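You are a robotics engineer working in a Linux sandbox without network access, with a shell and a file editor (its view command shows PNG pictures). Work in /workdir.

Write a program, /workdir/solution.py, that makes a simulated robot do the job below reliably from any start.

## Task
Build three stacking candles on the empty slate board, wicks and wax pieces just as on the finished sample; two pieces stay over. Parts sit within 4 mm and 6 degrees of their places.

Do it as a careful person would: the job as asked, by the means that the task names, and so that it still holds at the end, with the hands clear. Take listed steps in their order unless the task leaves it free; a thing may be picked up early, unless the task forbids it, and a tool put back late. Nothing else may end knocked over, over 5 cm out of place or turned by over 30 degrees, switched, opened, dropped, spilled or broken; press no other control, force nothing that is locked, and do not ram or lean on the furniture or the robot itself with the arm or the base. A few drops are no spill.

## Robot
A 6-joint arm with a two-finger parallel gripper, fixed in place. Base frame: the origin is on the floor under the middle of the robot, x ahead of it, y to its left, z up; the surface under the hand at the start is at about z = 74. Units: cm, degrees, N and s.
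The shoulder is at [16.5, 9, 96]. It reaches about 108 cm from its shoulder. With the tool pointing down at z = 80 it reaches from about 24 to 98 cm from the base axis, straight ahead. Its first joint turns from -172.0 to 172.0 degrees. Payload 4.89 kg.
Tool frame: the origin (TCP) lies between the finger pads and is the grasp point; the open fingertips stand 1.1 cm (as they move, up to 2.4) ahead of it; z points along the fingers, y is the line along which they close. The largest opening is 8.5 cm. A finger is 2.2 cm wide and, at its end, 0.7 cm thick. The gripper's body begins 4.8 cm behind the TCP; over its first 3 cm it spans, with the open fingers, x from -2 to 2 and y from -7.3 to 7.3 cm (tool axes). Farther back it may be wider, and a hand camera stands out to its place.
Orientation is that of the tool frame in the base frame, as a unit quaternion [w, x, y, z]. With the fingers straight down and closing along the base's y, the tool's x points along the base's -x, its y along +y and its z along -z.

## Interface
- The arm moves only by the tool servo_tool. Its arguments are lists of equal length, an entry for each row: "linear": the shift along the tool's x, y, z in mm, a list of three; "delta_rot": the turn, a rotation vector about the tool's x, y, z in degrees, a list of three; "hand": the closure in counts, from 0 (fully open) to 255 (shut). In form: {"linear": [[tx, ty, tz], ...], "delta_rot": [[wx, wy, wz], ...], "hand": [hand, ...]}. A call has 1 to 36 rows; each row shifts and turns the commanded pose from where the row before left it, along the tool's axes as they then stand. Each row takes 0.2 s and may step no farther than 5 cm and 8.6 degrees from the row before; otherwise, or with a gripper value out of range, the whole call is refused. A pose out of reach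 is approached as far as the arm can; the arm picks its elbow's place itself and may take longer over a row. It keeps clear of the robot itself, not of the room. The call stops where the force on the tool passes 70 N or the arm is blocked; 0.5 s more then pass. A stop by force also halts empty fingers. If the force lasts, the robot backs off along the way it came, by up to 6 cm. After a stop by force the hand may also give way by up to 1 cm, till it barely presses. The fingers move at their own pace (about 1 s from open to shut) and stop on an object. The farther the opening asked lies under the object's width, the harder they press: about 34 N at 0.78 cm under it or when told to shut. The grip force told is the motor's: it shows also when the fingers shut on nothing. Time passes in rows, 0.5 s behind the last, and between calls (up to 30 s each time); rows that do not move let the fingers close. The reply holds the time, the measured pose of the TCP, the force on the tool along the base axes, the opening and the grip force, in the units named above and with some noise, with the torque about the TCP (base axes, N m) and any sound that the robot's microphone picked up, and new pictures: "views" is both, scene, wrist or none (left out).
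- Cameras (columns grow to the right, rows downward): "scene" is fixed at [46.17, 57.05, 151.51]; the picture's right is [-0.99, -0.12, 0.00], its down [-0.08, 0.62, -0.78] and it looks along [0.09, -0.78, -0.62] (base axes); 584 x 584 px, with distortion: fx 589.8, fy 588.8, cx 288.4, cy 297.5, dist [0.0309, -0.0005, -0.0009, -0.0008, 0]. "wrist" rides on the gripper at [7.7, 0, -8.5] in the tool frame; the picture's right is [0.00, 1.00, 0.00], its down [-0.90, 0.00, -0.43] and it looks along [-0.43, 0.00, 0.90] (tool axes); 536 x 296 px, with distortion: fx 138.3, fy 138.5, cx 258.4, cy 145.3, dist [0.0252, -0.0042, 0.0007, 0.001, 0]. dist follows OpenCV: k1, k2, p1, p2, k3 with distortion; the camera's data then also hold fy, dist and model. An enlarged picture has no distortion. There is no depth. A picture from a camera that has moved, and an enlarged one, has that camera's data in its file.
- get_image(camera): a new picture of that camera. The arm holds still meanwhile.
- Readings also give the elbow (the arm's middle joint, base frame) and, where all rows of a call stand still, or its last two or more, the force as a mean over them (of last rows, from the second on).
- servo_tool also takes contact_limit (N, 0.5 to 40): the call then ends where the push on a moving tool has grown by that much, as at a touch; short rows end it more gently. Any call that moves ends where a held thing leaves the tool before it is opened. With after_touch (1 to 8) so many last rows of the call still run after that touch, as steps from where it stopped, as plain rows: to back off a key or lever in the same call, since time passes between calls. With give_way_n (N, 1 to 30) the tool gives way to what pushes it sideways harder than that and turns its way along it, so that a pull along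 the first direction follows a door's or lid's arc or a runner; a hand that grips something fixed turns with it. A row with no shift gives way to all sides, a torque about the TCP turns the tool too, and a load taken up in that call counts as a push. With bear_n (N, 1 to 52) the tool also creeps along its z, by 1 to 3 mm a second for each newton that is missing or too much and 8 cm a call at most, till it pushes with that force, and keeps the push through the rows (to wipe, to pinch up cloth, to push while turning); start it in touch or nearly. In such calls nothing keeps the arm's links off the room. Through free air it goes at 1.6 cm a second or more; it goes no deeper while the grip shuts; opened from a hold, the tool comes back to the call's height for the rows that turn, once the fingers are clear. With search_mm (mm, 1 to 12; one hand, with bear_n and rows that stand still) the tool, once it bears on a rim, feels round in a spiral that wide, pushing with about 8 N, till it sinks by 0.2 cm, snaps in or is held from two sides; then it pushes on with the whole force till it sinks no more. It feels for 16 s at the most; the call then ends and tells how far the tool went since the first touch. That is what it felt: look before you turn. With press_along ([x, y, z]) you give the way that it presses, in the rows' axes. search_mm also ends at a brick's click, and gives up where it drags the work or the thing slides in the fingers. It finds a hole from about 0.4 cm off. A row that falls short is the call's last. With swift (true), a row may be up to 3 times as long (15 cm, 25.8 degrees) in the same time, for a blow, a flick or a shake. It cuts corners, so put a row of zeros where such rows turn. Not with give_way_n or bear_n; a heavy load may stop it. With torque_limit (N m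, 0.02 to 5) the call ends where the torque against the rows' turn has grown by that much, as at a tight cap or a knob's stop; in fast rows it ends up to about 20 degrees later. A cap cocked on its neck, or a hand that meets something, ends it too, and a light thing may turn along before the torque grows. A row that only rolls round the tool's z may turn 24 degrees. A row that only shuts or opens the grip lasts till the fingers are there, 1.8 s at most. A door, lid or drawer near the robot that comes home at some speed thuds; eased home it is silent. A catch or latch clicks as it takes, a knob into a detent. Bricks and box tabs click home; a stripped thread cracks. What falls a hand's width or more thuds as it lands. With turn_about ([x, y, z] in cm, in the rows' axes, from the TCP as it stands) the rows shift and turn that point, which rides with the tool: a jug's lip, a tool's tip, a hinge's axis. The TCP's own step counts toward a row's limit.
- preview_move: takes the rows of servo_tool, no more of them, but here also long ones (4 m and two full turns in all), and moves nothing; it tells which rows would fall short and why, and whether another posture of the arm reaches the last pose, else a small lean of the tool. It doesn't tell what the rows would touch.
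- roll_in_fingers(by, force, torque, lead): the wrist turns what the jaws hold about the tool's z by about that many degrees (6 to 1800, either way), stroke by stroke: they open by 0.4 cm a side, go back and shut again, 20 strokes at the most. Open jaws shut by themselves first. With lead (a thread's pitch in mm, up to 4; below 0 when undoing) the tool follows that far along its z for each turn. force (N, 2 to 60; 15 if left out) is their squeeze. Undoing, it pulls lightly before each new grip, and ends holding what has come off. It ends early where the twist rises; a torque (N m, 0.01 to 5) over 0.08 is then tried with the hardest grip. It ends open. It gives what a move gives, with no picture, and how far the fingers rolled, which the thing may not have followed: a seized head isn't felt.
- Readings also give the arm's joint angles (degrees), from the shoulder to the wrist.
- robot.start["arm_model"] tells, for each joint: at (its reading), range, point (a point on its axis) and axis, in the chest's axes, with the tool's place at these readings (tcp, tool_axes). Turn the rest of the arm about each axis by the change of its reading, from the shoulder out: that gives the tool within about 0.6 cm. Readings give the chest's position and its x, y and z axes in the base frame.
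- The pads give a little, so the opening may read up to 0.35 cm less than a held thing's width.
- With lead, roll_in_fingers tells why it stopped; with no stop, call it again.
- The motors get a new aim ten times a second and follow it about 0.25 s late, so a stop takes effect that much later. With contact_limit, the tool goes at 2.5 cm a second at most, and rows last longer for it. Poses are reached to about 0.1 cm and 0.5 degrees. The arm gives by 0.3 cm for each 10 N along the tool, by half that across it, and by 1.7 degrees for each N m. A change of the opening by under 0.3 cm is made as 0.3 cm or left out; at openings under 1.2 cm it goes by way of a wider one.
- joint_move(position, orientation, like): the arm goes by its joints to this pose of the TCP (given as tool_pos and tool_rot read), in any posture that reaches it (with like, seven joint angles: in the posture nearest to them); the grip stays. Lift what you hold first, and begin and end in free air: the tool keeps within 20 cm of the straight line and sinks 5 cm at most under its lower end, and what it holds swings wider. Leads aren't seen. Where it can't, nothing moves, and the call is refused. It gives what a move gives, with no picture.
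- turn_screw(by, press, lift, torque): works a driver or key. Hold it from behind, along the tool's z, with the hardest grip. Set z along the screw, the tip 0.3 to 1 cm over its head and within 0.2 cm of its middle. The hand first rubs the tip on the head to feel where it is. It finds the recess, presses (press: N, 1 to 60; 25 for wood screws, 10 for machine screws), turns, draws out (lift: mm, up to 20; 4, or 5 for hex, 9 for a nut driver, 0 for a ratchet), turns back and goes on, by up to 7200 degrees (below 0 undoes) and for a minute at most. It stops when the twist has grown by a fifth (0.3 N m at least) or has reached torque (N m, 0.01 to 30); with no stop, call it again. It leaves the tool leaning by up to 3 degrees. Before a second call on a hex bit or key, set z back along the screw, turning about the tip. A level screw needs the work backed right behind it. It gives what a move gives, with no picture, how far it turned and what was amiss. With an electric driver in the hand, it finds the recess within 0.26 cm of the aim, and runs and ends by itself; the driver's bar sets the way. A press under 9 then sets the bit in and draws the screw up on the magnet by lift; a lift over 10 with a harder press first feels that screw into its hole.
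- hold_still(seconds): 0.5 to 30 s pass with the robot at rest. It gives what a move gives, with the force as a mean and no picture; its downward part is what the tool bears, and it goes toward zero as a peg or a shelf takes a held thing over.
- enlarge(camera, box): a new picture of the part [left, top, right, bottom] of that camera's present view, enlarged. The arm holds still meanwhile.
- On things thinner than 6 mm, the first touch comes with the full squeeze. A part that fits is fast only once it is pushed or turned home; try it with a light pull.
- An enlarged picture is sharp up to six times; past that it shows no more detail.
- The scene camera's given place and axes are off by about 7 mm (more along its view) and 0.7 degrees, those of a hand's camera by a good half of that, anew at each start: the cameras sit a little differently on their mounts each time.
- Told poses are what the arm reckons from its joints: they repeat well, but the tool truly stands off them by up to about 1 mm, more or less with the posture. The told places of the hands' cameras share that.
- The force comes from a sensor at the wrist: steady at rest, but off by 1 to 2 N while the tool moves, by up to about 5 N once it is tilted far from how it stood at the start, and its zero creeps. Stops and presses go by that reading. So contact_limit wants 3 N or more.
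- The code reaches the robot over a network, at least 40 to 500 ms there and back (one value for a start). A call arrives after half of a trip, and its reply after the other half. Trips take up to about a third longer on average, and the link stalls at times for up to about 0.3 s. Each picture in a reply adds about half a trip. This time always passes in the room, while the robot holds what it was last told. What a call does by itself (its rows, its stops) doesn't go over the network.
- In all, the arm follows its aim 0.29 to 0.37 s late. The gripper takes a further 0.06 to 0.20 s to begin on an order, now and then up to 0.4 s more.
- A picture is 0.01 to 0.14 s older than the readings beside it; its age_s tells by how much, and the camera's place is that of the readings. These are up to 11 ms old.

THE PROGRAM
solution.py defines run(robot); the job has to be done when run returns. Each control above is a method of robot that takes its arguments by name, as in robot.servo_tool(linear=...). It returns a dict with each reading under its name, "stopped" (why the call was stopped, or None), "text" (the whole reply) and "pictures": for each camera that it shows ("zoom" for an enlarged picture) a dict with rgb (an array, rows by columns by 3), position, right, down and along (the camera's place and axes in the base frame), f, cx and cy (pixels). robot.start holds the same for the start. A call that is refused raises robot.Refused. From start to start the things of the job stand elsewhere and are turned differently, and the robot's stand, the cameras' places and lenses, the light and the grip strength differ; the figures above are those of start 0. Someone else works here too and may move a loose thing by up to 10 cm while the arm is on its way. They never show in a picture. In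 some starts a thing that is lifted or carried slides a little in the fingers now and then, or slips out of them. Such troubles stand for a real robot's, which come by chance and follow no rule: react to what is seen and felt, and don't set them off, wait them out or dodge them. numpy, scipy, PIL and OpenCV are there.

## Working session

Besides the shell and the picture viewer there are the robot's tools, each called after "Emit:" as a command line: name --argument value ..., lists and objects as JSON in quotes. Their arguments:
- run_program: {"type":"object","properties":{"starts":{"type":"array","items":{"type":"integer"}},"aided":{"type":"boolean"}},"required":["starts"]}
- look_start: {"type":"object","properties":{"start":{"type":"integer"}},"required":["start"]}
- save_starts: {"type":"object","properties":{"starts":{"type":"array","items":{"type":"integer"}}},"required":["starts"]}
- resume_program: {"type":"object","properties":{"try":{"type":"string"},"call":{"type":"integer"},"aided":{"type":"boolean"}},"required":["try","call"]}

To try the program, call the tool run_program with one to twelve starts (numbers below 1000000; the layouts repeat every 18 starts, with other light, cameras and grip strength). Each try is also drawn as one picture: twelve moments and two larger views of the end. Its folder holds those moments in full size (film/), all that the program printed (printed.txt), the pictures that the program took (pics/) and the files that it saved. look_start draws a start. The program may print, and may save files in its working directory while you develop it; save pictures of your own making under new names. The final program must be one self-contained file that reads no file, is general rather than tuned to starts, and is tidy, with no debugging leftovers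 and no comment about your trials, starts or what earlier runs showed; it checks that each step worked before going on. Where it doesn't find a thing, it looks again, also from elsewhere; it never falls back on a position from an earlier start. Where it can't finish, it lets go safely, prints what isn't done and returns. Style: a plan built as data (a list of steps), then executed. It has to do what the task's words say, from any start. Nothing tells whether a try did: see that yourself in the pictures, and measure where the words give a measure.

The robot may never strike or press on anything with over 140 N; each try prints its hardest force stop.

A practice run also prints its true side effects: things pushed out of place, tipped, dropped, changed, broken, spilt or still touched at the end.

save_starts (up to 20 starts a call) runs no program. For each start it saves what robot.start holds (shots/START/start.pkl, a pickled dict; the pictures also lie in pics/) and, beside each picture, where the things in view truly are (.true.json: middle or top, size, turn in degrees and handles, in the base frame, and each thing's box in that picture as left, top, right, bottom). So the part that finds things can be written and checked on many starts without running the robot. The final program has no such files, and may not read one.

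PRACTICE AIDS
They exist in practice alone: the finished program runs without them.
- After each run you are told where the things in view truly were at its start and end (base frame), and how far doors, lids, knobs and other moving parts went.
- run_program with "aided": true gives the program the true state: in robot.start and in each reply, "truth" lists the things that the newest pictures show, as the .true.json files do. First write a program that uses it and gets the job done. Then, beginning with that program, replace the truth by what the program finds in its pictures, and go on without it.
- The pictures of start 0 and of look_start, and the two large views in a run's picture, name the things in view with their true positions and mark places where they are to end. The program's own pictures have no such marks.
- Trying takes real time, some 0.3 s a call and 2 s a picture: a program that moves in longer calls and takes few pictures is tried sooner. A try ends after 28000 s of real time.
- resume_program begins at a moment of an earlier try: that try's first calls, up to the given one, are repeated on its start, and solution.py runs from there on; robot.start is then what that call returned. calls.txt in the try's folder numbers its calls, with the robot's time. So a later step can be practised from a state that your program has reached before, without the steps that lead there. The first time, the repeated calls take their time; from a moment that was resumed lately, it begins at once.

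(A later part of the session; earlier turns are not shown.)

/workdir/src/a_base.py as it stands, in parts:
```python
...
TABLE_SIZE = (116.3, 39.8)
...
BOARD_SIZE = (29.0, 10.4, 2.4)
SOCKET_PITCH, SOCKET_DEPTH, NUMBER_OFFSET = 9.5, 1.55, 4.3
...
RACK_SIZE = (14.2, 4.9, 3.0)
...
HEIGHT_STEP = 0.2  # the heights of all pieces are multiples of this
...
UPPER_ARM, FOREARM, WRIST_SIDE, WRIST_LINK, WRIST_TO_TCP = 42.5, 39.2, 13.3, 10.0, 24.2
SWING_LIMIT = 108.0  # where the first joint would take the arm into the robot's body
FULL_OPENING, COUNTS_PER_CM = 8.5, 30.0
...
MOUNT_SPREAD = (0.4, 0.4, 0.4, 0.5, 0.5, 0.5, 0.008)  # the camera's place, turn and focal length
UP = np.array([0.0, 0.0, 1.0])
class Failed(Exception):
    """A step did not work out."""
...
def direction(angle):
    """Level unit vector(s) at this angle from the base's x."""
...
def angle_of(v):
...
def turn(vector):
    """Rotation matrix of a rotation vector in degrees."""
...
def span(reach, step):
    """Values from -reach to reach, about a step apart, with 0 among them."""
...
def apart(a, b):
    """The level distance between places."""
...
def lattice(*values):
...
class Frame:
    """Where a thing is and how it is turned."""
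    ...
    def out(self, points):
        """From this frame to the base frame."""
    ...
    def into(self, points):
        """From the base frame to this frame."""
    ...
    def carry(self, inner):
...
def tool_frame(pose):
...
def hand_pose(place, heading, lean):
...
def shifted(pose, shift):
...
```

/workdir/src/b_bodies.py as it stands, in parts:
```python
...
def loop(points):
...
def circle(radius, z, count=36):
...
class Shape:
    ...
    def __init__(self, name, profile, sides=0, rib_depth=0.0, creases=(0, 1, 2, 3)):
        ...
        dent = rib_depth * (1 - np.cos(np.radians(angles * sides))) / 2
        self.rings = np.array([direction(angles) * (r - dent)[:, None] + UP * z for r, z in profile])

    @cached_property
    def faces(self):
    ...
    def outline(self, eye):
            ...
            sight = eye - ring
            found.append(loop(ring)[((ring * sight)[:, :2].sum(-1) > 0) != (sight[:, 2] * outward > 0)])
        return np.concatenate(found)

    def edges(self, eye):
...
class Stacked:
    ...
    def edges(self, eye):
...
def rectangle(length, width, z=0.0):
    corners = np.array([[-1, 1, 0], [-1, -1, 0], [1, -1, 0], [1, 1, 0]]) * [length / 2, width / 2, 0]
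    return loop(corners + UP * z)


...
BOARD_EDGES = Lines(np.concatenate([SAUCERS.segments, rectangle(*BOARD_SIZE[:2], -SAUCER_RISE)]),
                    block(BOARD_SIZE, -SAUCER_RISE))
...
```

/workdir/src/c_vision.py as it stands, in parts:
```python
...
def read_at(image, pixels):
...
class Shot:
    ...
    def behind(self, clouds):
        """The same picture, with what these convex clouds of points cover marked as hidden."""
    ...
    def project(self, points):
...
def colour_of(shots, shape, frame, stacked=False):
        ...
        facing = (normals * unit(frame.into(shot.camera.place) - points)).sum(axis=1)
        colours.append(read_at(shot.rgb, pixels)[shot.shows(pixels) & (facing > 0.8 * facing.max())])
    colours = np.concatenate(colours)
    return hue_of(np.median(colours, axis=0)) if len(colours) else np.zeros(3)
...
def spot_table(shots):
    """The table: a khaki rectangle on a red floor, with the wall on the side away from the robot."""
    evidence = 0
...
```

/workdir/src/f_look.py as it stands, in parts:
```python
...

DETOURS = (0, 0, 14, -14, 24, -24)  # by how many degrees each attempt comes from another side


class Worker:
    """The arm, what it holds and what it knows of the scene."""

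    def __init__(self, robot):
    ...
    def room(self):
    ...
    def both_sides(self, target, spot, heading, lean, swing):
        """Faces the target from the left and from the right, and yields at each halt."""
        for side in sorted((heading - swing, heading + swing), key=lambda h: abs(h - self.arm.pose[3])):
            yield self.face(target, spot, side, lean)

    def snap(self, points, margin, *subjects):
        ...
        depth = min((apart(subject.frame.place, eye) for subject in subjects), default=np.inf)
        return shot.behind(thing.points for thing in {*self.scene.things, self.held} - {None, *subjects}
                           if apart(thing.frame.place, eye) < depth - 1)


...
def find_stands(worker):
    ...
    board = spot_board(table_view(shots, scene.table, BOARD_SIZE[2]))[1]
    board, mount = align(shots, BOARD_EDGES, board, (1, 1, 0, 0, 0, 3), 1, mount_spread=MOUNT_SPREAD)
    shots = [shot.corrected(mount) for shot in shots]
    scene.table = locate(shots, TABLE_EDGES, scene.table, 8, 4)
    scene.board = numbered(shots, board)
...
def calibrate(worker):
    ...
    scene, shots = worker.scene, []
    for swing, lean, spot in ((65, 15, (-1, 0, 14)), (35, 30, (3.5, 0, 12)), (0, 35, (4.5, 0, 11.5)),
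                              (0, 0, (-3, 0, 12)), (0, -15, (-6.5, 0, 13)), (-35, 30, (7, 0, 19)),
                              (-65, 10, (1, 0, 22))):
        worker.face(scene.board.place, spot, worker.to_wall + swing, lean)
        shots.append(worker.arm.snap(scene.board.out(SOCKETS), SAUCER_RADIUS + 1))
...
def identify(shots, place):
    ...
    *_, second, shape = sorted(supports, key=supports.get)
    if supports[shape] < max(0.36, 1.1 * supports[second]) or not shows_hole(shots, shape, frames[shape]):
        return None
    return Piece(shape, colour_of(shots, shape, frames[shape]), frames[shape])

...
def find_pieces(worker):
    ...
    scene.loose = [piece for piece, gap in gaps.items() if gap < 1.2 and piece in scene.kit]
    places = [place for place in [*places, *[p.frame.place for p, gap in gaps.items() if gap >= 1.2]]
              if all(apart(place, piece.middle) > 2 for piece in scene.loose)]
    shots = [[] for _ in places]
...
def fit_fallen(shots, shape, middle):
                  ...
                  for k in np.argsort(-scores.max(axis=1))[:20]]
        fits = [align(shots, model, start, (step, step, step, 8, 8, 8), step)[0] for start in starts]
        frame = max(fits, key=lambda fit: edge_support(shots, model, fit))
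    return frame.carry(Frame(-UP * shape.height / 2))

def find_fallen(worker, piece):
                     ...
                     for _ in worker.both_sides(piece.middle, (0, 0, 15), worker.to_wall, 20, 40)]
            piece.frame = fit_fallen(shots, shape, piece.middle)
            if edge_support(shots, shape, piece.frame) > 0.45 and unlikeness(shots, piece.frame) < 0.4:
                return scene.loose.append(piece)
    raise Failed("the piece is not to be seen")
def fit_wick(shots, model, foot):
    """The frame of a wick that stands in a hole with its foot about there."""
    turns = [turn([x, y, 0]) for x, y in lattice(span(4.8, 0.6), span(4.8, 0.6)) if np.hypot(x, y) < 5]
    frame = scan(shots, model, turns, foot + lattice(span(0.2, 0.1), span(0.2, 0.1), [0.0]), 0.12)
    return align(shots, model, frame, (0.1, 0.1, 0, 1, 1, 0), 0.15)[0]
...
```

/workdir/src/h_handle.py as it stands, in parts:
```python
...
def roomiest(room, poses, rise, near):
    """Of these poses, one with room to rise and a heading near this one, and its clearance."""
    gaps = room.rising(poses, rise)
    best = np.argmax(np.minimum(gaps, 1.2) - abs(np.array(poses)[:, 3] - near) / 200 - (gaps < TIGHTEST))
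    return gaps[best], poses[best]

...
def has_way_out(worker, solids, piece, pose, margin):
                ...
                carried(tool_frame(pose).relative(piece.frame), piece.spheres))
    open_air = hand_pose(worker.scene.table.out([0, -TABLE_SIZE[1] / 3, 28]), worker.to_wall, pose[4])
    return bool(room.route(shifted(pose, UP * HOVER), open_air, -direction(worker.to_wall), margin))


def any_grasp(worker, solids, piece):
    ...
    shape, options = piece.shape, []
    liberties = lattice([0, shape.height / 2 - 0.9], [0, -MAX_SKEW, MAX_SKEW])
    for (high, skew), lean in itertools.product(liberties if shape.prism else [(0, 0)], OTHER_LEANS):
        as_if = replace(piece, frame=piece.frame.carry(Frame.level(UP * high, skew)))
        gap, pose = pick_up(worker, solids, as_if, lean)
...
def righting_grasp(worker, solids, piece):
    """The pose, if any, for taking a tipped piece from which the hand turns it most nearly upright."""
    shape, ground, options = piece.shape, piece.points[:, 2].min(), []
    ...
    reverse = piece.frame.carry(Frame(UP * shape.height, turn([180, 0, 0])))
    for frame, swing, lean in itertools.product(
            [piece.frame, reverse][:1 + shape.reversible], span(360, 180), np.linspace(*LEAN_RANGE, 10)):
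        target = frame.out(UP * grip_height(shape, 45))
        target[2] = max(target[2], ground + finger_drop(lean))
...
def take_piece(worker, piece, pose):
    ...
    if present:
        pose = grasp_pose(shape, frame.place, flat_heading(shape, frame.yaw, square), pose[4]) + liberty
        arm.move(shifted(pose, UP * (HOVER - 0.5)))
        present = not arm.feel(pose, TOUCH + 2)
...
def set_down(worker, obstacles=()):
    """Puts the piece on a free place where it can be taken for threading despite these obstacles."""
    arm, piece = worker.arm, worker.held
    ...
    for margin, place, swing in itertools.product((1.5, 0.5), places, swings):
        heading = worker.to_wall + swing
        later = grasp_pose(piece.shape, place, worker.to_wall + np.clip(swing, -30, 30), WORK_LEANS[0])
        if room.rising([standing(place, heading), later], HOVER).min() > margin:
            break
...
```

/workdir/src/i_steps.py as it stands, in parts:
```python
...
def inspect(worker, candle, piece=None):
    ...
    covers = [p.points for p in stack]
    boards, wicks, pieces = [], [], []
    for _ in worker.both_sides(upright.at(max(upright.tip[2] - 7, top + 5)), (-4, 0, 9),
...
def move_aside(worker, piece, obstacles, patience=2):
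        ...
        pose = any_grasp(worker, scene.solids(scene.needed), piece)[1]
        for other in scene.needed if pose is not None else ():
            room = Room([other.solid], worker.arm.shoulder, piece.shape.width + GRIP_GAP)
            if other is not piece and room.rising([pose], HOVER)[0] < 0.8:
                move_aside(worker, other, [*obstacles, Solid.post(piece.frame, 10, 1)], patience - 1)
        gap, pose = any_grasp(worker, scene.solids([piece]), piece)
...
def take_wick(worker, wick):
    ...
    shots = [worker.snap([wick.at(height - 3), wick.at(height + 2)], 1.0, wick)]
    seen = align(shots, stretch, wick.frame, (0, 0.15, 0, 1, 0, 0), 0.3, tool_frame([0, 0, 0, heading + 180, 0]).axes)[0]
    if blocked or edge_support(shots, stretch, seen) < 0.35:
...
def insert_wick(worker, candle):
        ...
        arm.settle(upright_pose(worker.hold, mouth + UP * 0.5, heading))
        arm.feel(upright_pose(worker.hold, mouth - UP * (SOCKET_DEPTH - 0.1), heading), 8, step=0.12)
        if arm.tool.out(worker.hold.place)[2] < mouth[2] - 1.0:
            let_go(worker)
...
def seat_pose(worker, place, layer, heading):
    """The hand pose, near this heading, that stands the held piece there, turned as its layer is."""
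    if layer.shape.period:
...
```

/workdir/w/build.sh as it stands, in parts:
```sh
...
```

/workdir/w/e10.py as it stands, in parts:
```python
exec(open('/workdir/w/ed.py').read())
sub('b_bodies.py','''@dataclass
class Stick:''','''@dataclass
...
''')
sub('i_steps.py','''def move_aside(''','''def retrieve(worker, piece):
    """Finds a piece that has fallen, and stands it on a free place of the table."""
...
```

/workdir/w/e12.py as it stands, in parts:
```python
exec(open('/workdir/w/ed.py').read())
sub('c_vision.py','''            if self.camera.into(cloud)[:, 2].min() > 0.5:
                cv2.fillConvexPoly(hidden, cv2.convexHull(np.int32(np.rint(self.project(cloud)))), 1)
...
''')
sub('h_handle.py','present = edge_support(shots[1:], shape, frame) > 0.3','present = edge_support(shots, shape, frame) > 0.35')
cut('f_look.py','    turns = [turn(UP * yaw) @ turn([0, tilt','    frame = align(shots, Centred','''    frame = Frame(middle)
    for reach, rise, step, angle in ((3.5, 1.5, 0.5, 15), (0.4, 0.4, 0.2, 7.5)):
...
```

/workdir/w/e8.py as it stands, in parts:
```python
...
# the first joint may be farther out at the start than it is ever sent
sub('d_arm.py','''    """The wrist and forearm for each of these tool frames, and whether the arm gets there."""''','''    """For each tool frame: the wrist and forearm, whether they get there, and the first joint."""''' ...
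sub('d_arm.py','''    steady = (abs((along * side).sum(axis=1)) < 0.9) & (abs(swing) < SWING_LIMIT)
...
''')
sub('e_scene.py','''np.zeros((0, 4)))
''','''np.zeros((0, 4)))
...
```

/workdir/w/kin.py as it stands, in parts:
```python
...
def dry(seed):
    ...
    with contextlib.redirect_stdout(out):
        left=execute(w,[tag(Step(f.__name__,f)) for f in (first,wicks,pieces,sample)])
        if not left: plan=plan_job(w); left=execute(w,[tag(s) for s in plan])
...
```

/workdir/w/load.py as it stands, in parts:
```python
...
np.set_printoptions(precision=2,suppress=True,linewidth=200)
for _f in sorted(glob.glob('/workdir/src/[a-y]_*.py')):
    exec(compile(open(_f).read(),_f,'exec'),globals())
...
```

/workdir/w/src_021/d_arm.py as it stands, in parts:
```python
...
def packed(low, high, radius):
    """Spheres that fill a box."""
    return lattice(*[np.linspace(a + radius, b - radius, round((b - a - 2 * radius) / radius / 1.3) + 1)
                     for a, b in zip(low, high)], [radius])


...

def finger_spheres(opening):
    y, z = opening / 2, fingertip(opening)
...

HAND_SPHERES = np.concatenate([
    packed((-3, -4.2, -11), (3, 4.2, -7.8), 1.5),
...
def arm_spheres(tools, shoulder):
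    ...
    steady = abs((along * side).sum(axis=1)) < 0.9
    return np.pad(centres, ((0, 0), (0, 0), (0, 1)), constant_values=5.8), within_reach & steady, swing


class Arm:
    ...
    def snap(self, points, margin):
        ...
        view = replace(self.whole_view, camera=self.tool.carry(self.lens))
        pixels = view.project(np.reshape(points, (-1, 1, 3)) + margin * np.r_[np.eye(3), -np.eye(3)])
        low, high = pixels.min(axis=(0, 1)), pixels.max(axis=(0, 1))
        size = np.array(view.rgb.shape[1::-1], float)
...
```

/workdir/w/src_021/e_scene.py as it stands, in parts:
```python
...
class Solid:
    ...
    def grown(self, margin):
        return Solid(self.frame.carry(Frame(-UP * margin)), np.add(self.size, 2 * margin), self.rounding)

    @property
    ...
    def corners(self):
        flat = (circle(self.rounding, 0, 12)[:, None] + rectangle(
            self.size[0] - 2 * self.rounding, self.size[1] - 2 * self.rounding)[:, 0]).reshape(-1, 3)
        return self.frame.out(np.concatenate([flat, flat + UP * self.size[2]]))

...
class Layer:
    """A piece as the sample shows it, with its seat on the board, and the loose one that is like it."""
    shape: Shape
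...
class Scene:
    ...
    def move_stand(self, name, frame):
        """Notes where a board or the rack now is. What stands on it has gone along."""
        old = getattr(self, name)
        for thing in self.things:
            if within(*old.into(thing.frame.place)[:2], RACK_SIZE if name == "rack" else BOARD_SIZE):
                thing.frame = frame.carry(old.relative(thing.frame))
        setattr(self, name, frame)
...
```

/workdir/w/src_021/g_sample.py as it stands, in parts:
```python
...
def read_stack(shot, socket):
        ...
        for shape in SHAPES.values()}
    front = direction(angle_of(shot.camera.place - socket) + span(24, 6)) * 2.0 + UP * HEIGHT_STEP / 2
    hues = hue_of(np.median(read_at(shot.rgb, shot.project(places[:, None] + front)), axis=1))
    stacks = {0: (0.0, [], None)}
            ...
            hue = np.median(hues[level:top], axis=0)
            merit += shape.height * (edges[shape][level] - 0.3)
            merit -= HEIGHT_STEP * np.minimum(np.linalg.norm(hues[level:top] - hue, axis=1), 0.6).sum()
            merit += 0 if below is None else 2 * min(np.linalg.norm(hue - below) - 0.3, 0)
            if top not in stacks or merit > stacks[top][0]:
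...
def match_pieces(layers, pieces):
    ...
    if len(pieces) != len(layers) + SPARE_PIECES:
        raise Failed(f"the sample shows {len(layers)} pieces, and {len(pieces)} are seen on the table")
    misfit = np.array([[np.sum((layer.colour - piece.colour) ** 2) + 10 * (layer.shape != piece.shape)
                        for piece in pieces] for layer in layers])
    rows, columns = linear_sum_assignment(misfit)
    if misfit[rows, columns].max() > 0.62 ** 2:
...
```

```bash
cd /workdir; cp -r src w/src_pre_tidy; python - <<'E'
exec(open('w/ed.py').read())
sub('b_bodies.py','''        self.rings = np.array([direction(angles) * (r - dent)[:, None] + UP * z for r, z in profile])
''','''        self.rings = np.array([direction(angles) * (r - dent)[:, None] + UP * z
                               for r, z in profile])
''')
sub('b_bodies.py','''            found.append(loop(ring)[((ring * sight)[:, :2].sum(-1) > 0) != (sight[:, 2] * outward > 0)])
''','''            side_shows, cap_shows = (ring * sight)[:, :2].sum(-1) > 0, sight[:, 2] * outward > 0
            found.append(loop(ring)[side_shows != cap_shows])
''')
sub('b_bodies.py','''    corners = np.array([[-1, 1, 0], [-1, -1, 0], [1, -1, 0], [1, 1, 0]]) * [length / 2, width / 2, 0]
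    return loop(corners + UP * z)
''','''    corners = np.array([[-1, 1, 0], [-1, -1, 0], [1, -1, 0], [1, 1, 0]])
    return loop(corners * [length / 2, width / 2, 0] + UP * z)
''')
sub('c_vision.py','''        colours.append(read_at(shot.rgb, pixels)[shot.shows(pixels) & (facing > 0.8 * facing.max())])
''','''        usable = shot.shows(pixels) & (facing > 0.8 * facing.max())
        colours.append(read_at(shot.rgb, pixels)[usable])
''')
sub('c_vision.py','"""The table: a khaki rectangle on a red floor, with the wall on the side away from the robot."""','"""The table: a khaki rectangle on a red floor, with the wall on its far side."""')
sub('d_arm.py','''    return lattice(*[np.linspace(a + radius, b - radius, round((b - a - 2 * radius) / radius / 1.3) + 1)
                     for a, b in zip(low, high)], [radius])
''','''    limits = [(a + radius, b - radius) for a, b in zip(low, high)]
    return lattice(*[np.linspace(a, b, round((b - a) / radius / 1.3) + 1) for a, b in limits],
                   [radius])
''')
sub('d_arm.py','''    return np.pad(centres, ((0, 0), (0, 0), (0, 1)), constant_values=5.8), within_reach & steady, swing
''','''    spheres = np.pad(centres, ((0, 0), (0, 0), (0, 1)), constant_values=LINK_RADIUS)
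    return spheres, within_reach & steady, swing
''')
sub('a_base.py','''SWING_LIMIT =''','''LINK_RADIUS = 5.8
SWING_LIMIT =''')
sub('d_arm.py','''        pixels = view.project(np.reshape(points, (-1, 1, 3)) + margin * np.r_[np.eye(3), -np.eye(3)])
''','''        around = margin * np.concatenate([np.eye(3), -np.eye(3)])
        pixels = view.project(np.reshape(points, (-1, 1, 3)) + around)
''')
sub('e_scene.py','''        return Solid(self.frame.carry(Frame(-UP * margin)), np.add(self.size, 2 * margin), self.rounding)
''','''        return replace(self, frame=self.frame.carry(Frame(-UP * margin)),
                       size=np.add(self.size, 2 * margin))
''')
sub('e_scene.py','''        flat = (circle(self.rounding, 0, 12)[:, None] + rectangle(
            self.size[0] - 2 * self.rounding, self.size[1] - 2 * self.rounding)[:, 0]).reshape(-1, 3)
''','''        core = rectangle(self.size[0] - 2 * self.rounding, self.size[1] - 2 * self.rounding)[:, 0]
        flat = (circle(self.rounding, 0, 12)[:, None] + core).reshape(-1, 3)
''')
sub('e_scene.py','"""A piece as the sample shows it, with its seat on the board, and the loose one that is like it."""','"""A piece as the sample shows it, its seat on the board, and the loose one that is like it."""')
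sub('e_scene.py','''        old = getattr(self, name)
        for thing in self.things:
            if within(*old.into(thing.frame.place)[:2], RACK_SIZE if name == "rack" else BOARD_SIZE):
''','''        old, size = getattr(self, name), RACK_SIZE if name == "rack" else BOARD_SIZE
        for thing in self.things:
            if within(*old.into(thing.frame.place)[:2], size):
''')
sub('f_look.py','''        for side in sorted((heading - swing, heading + swing), key=lambda h: abs(h - self.arm.pose[3])):
''','''        sides = (heading - swing, heading + swing)
        for side in sorted(sides, key=lambda side: abs(side - self.arm.pose[3])):
''')
sub('f_look.py','''        return shot.behind(thing.points for thing in {*self.scene.things, self.held} - {None, *subjects}
                           if apart(thing.frame.place, eye) < depth - 1)
''','''        others = {*self.scene.things, self.held} - {None, *subjects}
        return shot.behind(t.points for t in others if apart(t.frame.place, eye) < depth - 1)
''')
sub('f_look.py','''    board, mount = align(shots, BOARD_EDGES, board, (1, 1, 0, 0, 0, 3), 1, mount_spread=MOUNT_SPREAD)
''','''    board, mount = align(shots, BOARD_EDGES, board, (1, 1, 0, 0, 0, 3), 1,
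                         mount_spread=MOUNT_SPREAD)
''')
sub('f_look.py','''    for swing, lean, spot in ((65, 15, (-1, 0, 14)), (35, 30, (3.5, 0, 12)), (0, 35, (4.5, 0, 11.5)),
                              (0, 0, (-3, 0, 12)), (0, -15, (-6.5, 0, 13)), (-35, 30, (7, 0, 19)),
                              (-65, 10, (1, 0, 22))):
''','''    for swing, lean, spot in CALIBRATION_VIEWS:
''')
sub('f_look.py','''  # by how many degrees each attempt comes from another side
''','''  # by how many degrees each attempt comes from another side
# The hand's swing and lean, and the spot of the tool frame at which it has the board.
CALIBRATION_VIEWS = ((65, 15, (-1, 0, 14)), (35, 30, (3.5, 0, 12)), (0, 35, (4.5, 0, 11.5)),
                     (0, 0, (-3, 0, 12)), (0, -15, (-6.5, 0, 13)), (-35, 30, (7, 0, 19)),
                     (-65, 10, (1, 0, 22)))
''')
sub('f_look.py','''    if supports[shape] < max(0.36, 1.1 * supports[second]) or not shows_hole(shots, shape, frames[shape]):
        return None
''','''    stands_out = supports[shape] >= max(0.36, 1.1 * supports[second])
    if not stands_out or not shows_hole(shots, shape, frames[shape]):
        return None
''')
sub('f_look.py','''    places = [place for place in [*places, *[p.frame.place for p, gap in gaps.items() if gap >= 1.2]]
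''','''    missed = [piece.frame.place for piece, gap in gaps.items() if gap >= 1.2]
    places = [place for place in [*places, *missed]
''')
sub('f_look.py','''        fits = [align(shots, model, start, (step, step, step, 8, 8, 8), step)[0] for start in starts]
''','''        fits = [align(shots, model, start, (step, step, step, 8, 8, 8), step)[0]
                for start in starts]
''')
sub('f_look.py','''            piece.frame = fit_fallen(shots, shape, piece.middle)
            if edge_support(shots, shape, piece.frame) > 0.45 and unlikeness(shots, piece.frame) < 0.4:
''','''            piece.frame = frame = fit_fallen(shots, shape, piece.middle)
            if edge_support(shots, shape, frame) > 0.45 and unlikeness(shots, frame) < 0.4:
''')
sub('f_look.py','''    turns = [turn([x, y, 0]) for x, y in lattice(span(4.8, 0.6), span(4.8, 0.6)) if np.hypot(x, y) < 5]
''','''    tilts = lattice(span(4.8, 0.6), span(4.8, 0.6), [0.0])
    turns = [turn(tilt) for tilt in tilts if np.linalg.norm(tilt) < 5]
''')
sub('g_sample.py','''    front = direction(angle_of(shot.camera.place - socket) + span(24, 6)) * 2.0 + UP * HEIGHT_STEP / 2
''','''    bearings = angle_of(shot.camera.place - socket) + span(24, 6)
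    front = direction(bearings) * 2.0 + UP * HEIGHT_STEP / 2
''')
sub('g_sample.py','''            merit += shape.height * (edges[shape][level] - 0.3)
            merit -= HEIGHT_STEP * np.minimum(np.linalg.norm(hues[level:top] - hue, axis=1), 0.6).sum()
''','''            patchiness = np.minimum(np.linalg.norm(hues[level:top] - hue, axis=1), 0.6).sum()
            merit += shape.height * (edges[shape][level] - 0.3) - HEIGHT_STEP * patchiness
''')
sub('g_sample.py','''        raise Failed(f"the sample shows {len(layers)} pieces, and {len(pieces)} are seen on the table")
    misfit = np.array([[np.sum((layer.colour - piece.colour) ** 2) + 10 * (layer.shape != piece.shape)
                        for piece in pieces] for layer in layers])
''','''        raise Failed(f"the sample shows {len(layers)} pieces and the table {len(pieces)}")
    misfit = np.array([[np.sum((layer.colour - p.colour) ** 2) + 10 * (layer.shape != p.shape)
                        for p in pieces] for layer in layers])
''')
sub('h_handle.py','''    gaps = room.rising(poses, rise)
    best = np.argmax(np.minimum(gaps, 1.2) - abs(np.array(poses)[:, 3] - near) / 200 - (gaps < TIGHTEST))
''','''    gaps, swings = room.rising(poses, rise), abs(np.array(poses)[:, 3] - near)
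    best = np.argmax(np.minimum(gaps, 1.2) - swings / 200 - (gaps < TIGHTEST))
''')
sub('h_handle.py','''    open_air = hand_pose(worker.scene.table.out([0, -TABLE_SIZE[1] / 3, 28]), worker.to_wall, pose[4])
    return bool(room.route(shifted(pose, UP * HOVER), open_air, -direction(worker.to_wall), margin))
''','''    open_air = worker.scene.table.out([0, -TABLE_SIZE[1] / 3, 28])
    return bool(room.route(shifted(pose, UP * HOVER), hand_pose(open_air, worker.to_wall, pose[4]),
                           -direction(worker.to_wall), margin))
''')
sub('h_handle.py','''    liberties = lattice([0, shape.height / 2 - 0.9], [0, -MAX_SKEW, MAX_SKEW])
    for (high, skew), lean in itertools.product(liberties if shape.prism else [(0, 0)], OTHER_LEANS):
''','''    rises = [0, shape.height / 2 - 0.9] if shape.prism else [0]
    skews = [0, -MAX_SKEW, MAX_SKEW] if shape.prism else [0]
    for high, skew, lean in itertools.product(rises, skews, OTHER_LEANS):
''')
sub('h_handle.py','"""The pose, if any, for taking a tipped piece from which the hand turns it most nearly upright."""','"""The pose, if any, for taking a tipped piece so that the hand can best turn it upright."""')
sub('h_handle.py','''    for frame, swing, lean in itertools.product(
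            [piece.frame, reverse][:1 + shape.reversible], span(360, 180), np.linspace(*LEAN_RANGE, 10)):
''','''    ways = [piece.frame, reverse] if shape.reversible else [piece.frame]
    for frame, swing, lean in itertools.product(ways, span(360, 180), np.linspace(*LEAN_RANGE, 10)):
''')
sub('h_handle.py','''        pose = grasp_pose(shape, frame.place, flat_heading(shape, frame.yaw, square), pose[4]) + liberty
''','''        square = flat_heading(shape, frame.yaw, square)
        pose = grasp_pose(shape, frame.place, square, pose[4]) + liberty
''')
sub('h_handle.py','"""Puts the piece on a free place where it can be taken for threading despite these obstacles."""','"""Puts the piece on a free place where, despite these obstacles, it can be taken again."""')
sub('h_handle.py','''        heading = worker.to_wall + swing
        later = grasp_pose(piece.shape, place, worker.to_wall + np.clip(swing, -30, 30), WORK_LEANS[0])
''','''        heading, later_heading = worker.to_wall + swing, worker.to_wall + np.clip(swing, -30, 30)
        later = grasp_pose(piece.shape, place, later_heading, WORK_LEANS[0])
''')
sub('i_steps.py','''        for other in scene.needed if pose is not None else ():
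''','''        beside = Solid.post(piece.frame, 10, 1)
        for other in scene.needed if pose is not None else ():
''')
sub('i_steps.py','[*obstacles, Solid.post(piece.frame, 10, 1)], patience - 1)','[*obstacles, beside], patience - 1)')
sub('i_steps.py','''0.3, tool_frame([0, 0, 0, heading + 180, 0]).axes)[0]''','''0.3, turn(UP * heading))[0]''')
sub('i_steps.py','''        arm.feel(upright_pose(worker.hold, mouth - UP * (SOCKET_DEPTH - 0.1), heading), 8, step=0.12)
''','''        bottom = mouth - UP * (SOCKET_DEPTH - 0.1)
        arm.feel(upright_pose(worker.hold, bottom, heading), TOUCH + 3, step=0.12)
''')
sub('i_steps.py','"""The hand pose, near this heading, that stands the held piece there, turned as its layer is."""','"""The hand pose, near this heading, that stands the held piece there, turned as it belongs."""')
sub('i_steps.py','boards, wicks, pieces = [], [], []','boards, wicks = [], []')
E
awk 'length>100 {print FILENAME":"FNR": "$0}' src/*.py; w/build.sh; python w/unused.py; python - <<'E'
import glob,numpy as np
def load(d):
    g={}
    for f in sorted(glob.glob(d+'/[a-y]_*.py')): exec(compile(open(f).read(),f,'exec'),g)
    return g
import sys,types
A,B=[None,None]
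m=types.ModuleType('m'); sys.modules['m']=m
def load(d):
    g={'__name__':'m'}
    for f in sorted(glob.glob(d+'/[a-y]_*.py')): exec(compile(open(f).read(),f,'exec'),g)
    return g
A,B=load('w/src_pre_tidy'),load('src')
print(np.allclose(A['HAND_SPHERES'],B['HAND_SPHERES']),all(np.allclose(A['finger_spheres'](o),B['finger_spheres'](o)) for o in np.arange(0,8.5,.13)))
print([np.allclose(A['SHAPES'][k].edges(np.array([5.,9,12])),B['SHAPES'][k].edges(np.array([5.,9,12]))) for k in A['SHAPES']])
E
timeout 550 python w/kin.py "range(0,18)" 2>&1 | tail -20
```

```text
2170 solution.py
unused globals ['run']
True True
[True, True, True, True, True, True]
0 ok boa dru bal wic wic wic drawn 0.0 worst 0.15 cpu 37  
1 ok boa bal wic wic wic drawn 0.0 worst 0.18 cpu 28  
2 ok boa dru wic wic wic drawn 0.0 worst 0.18 cpu 26  
3 ok boa cub dru wic wic wic drawn 0.0 worst 0.18 cpu 43  
4 ok boa dru con wic wic wic drawn 0.0 worst 0.15 cpu 38  
5 ok boa wic wic wic drawn 1.8 worst 0.18 cpu 21  
6 ok boa dru bal wic wic wic drawn 0.0 worst 0.18 cpu 36  
7 ok boa dis cub wic wic wic drawn 0.0 worst 0.18 cpu 38  
8 ok boa bal wic wic wic drawn 0.0 worst 0.18 cpu 28  
9 ok boa wic wic wic drawn 0.0 worst 0.18 cpu 19  
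10 ok boa dru wic wic wic drawn 0.0 worst 0.18 cpu 29  
11 ok boa wic wic wic drawn 3.0 worst 0.18 cpu 20  
12 ok boa dru wic wic wic drawn 0.0 worst 0.15 cpu 26  
13 ok boa bal wic wic wic drawn 0.0 worst 0.18 cpu 31  
14 ok boa cub wic wic wic drawn 0.0 worst 0.18 cpu 33  
15 ok boa cub wic wic wic drawn 0.0 worst 0.18 cpu 30  
16 ok boa wic wic wic drawn 4.2 worst 0.18 cpu 21  
```

```bash
cd /workdir; cat > w/giveup.py <<'E'
DETOURS=(0,0)
def insert_wick(worker,candle):
    raise Failed('given up for practice')
E
w/build.sh w/rec.py w/giveup.py
```

```text
2248 solution.py
```

Emit:
run_program --starts '[9]' --aided true

```text
start 9: the program ran to its end; ended at 245 s after 157 calls; force stops 0; side effects: none; picture: runs/029_start9/film.png
truly, at the start (base frame, cm): slate candle board middle [56.8, -50.4, 75.2], turned 39.0 degrees; short wooden wick middle [67.0, -31.3, 81.9], turned -131.0 degrees; blue wax disc middle [33.8, -56.2, 74.8], turned 82.0 degrees; cream wax cube middle [53.0, -25.4, 75.7], turned 94.0 degrees; red ribbed wax drum middle [50.9, -34.4, 75.4], turned 145.0 degrees; yellow wax cone middle [21.2, -55.2, 75.8], turned -117.0 degrees; long wooden wick middle [70.8, -34.1, 84.7], turned -131.0 degrees; green wax cube middle [76.0, -40.6, 75.7], turned -70.0 degrees; cream wax ball middle [25.5, -73.0, 75.9], turned 38.0 degrees; yellow ribbed wax drum middle [29.4, -43.9, 75.4], turned -61.0 degrees; blue wax cube middle [92.4, -17.0, 75.7], turned 170.0 degrees; pink wax ball middle [65.3, -18.2, 75.9], turned -82.0 degrees; medium wooden wick middle [63.2, -28.1, 83.2], turned -131.0 degrees; purple ribbed wax drum middle [29.6, -63.3, 75.4], turned 26.0 degrees; yellow wax disc middle [81.2, -21.3, 74.8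], turned -108.0 degrees; green wax ball middle [74.5, -11.0, 75.9], turned -121.0 degrees
truly, at the end (base frame, cm): slate candle board middle [56.8, -50.4, 75.2], turned 39.0 degrees; short wooden wick middle [67.0, -31.3, 81.9], turned -131.0 degrees; blue wax disc middle [33.8, -56.2, 74.8], turned 82.0 degrees; cream wax cube middle [53.0, -25.4, 75.7], turned 94.0 degrees; red ribbed wax drum middle [50.9, -34.4, 75.4], turned 145.0 degrees; yellow wax cone middle [21.2, -55.2, 75.8], turned -117.0 degrees; long wooden wick middle [70.9, -34.1, 84.7], turned -131.0 degrees; green wax cube middle [76.0, -40.6, 75.7], turned -70.0 degrees; cream wax ball middle [25.5, -73.0, 75.9], turned 38.0 degrees; yellow ribbed wax drum middle [29.4, -43.9, 75.4], turned -61.0 degrees; blue wax cube middle [92.4, -17.0, 75.7], turned 170.0 degrees; pink wax ball middle [65.3, -18.2, 75.9], turned -82.0 degrees; medium wooden wick middle [82.2, -11.7, 74.3], turned 135.0 degrees; purple ribbed wax drum middle [29.6, -63.3, 75.4], turned 26.0 degrees; yellow wax disc middle [81.2, -21.3, 74.8], turned -108.0 degrees; green wax ball middle [74.5, -11.0, 75.9], turned -121.0 degrees
Trouble with 'stand the wick of candle 3': given up for practice.
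Trouble with 'stand the wick of candle 3': given up for practice.
Not done: stand the wick of candle 3.
Not done: stand the wick of candle 1.
Not done: stand the wick of candle 2.
Not done: put the disc, piece 1, on candle 1.
Not done: put the cube, piece 2, on candle 1.
Not done: put the drum, piece 3, on candle 1.
Not done: put the cone, piece 4, on candle 1.
Not done: put the cube, piece 1, on candle 2.
Not done: put the ball, piece 2, on candle 2.
Not done: put the drum, piece 3, on candle 2.
Not done: put the cube, piece 4, on candle 2.
Not done: put the ball, piece 5, on candle 2.
Not done: put the drum, piece 1, on candle 3.
Not done: put the disc, piece 2, on candle 3.
Not done: put the ball, piece 3, on candle 3.
Not done: put the hexagon, piece 4, on candle 3.
Not done: put the cone, piece 5, on candle 3.
```

```bash
cd /workdir; w/build.sh w/rec.py; cat w/stats.py
```

```text
2243 solution.py
import re,glob,sys,collections
import numpy as np
S=collections.defaultdict(list)
for f in sorted(sum((glob.glob('/workdir/runs/%s/notes.txt'%p) for p in sys.argv[1:]),[])):
    prev=None
    for l in open(f):
        m=re.match(r'\s+edge_support (\w+) pic (\d+) (\w+) ([\d.]+)',l) or re.match(r'\s+wick_support (\w+) pic (\d+)() ([\d.]+)',l)
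        if m:
            key=m.group(1)+':'+('piece' if m.group(3).islower() else m.group(3) or 'wick')
            if key=='take_piece:piece': key+=' 2' if prev==key+' 1' else ' 1'
            prev=key; S[key].append((float(m.group(4)),m.group(3),f.split('/')[3],m.group(2)))
        elif 'FAILED' in l: prev=None
for k,v in S.items():
    v.sort(); print(k,len(v),'median %.2f'%v[len(v)//2][0],' '.join('%.2f/%s/%s/%s'%(a,b[:4],c[9:],d) for a,b,c,d in v[:7]))
```

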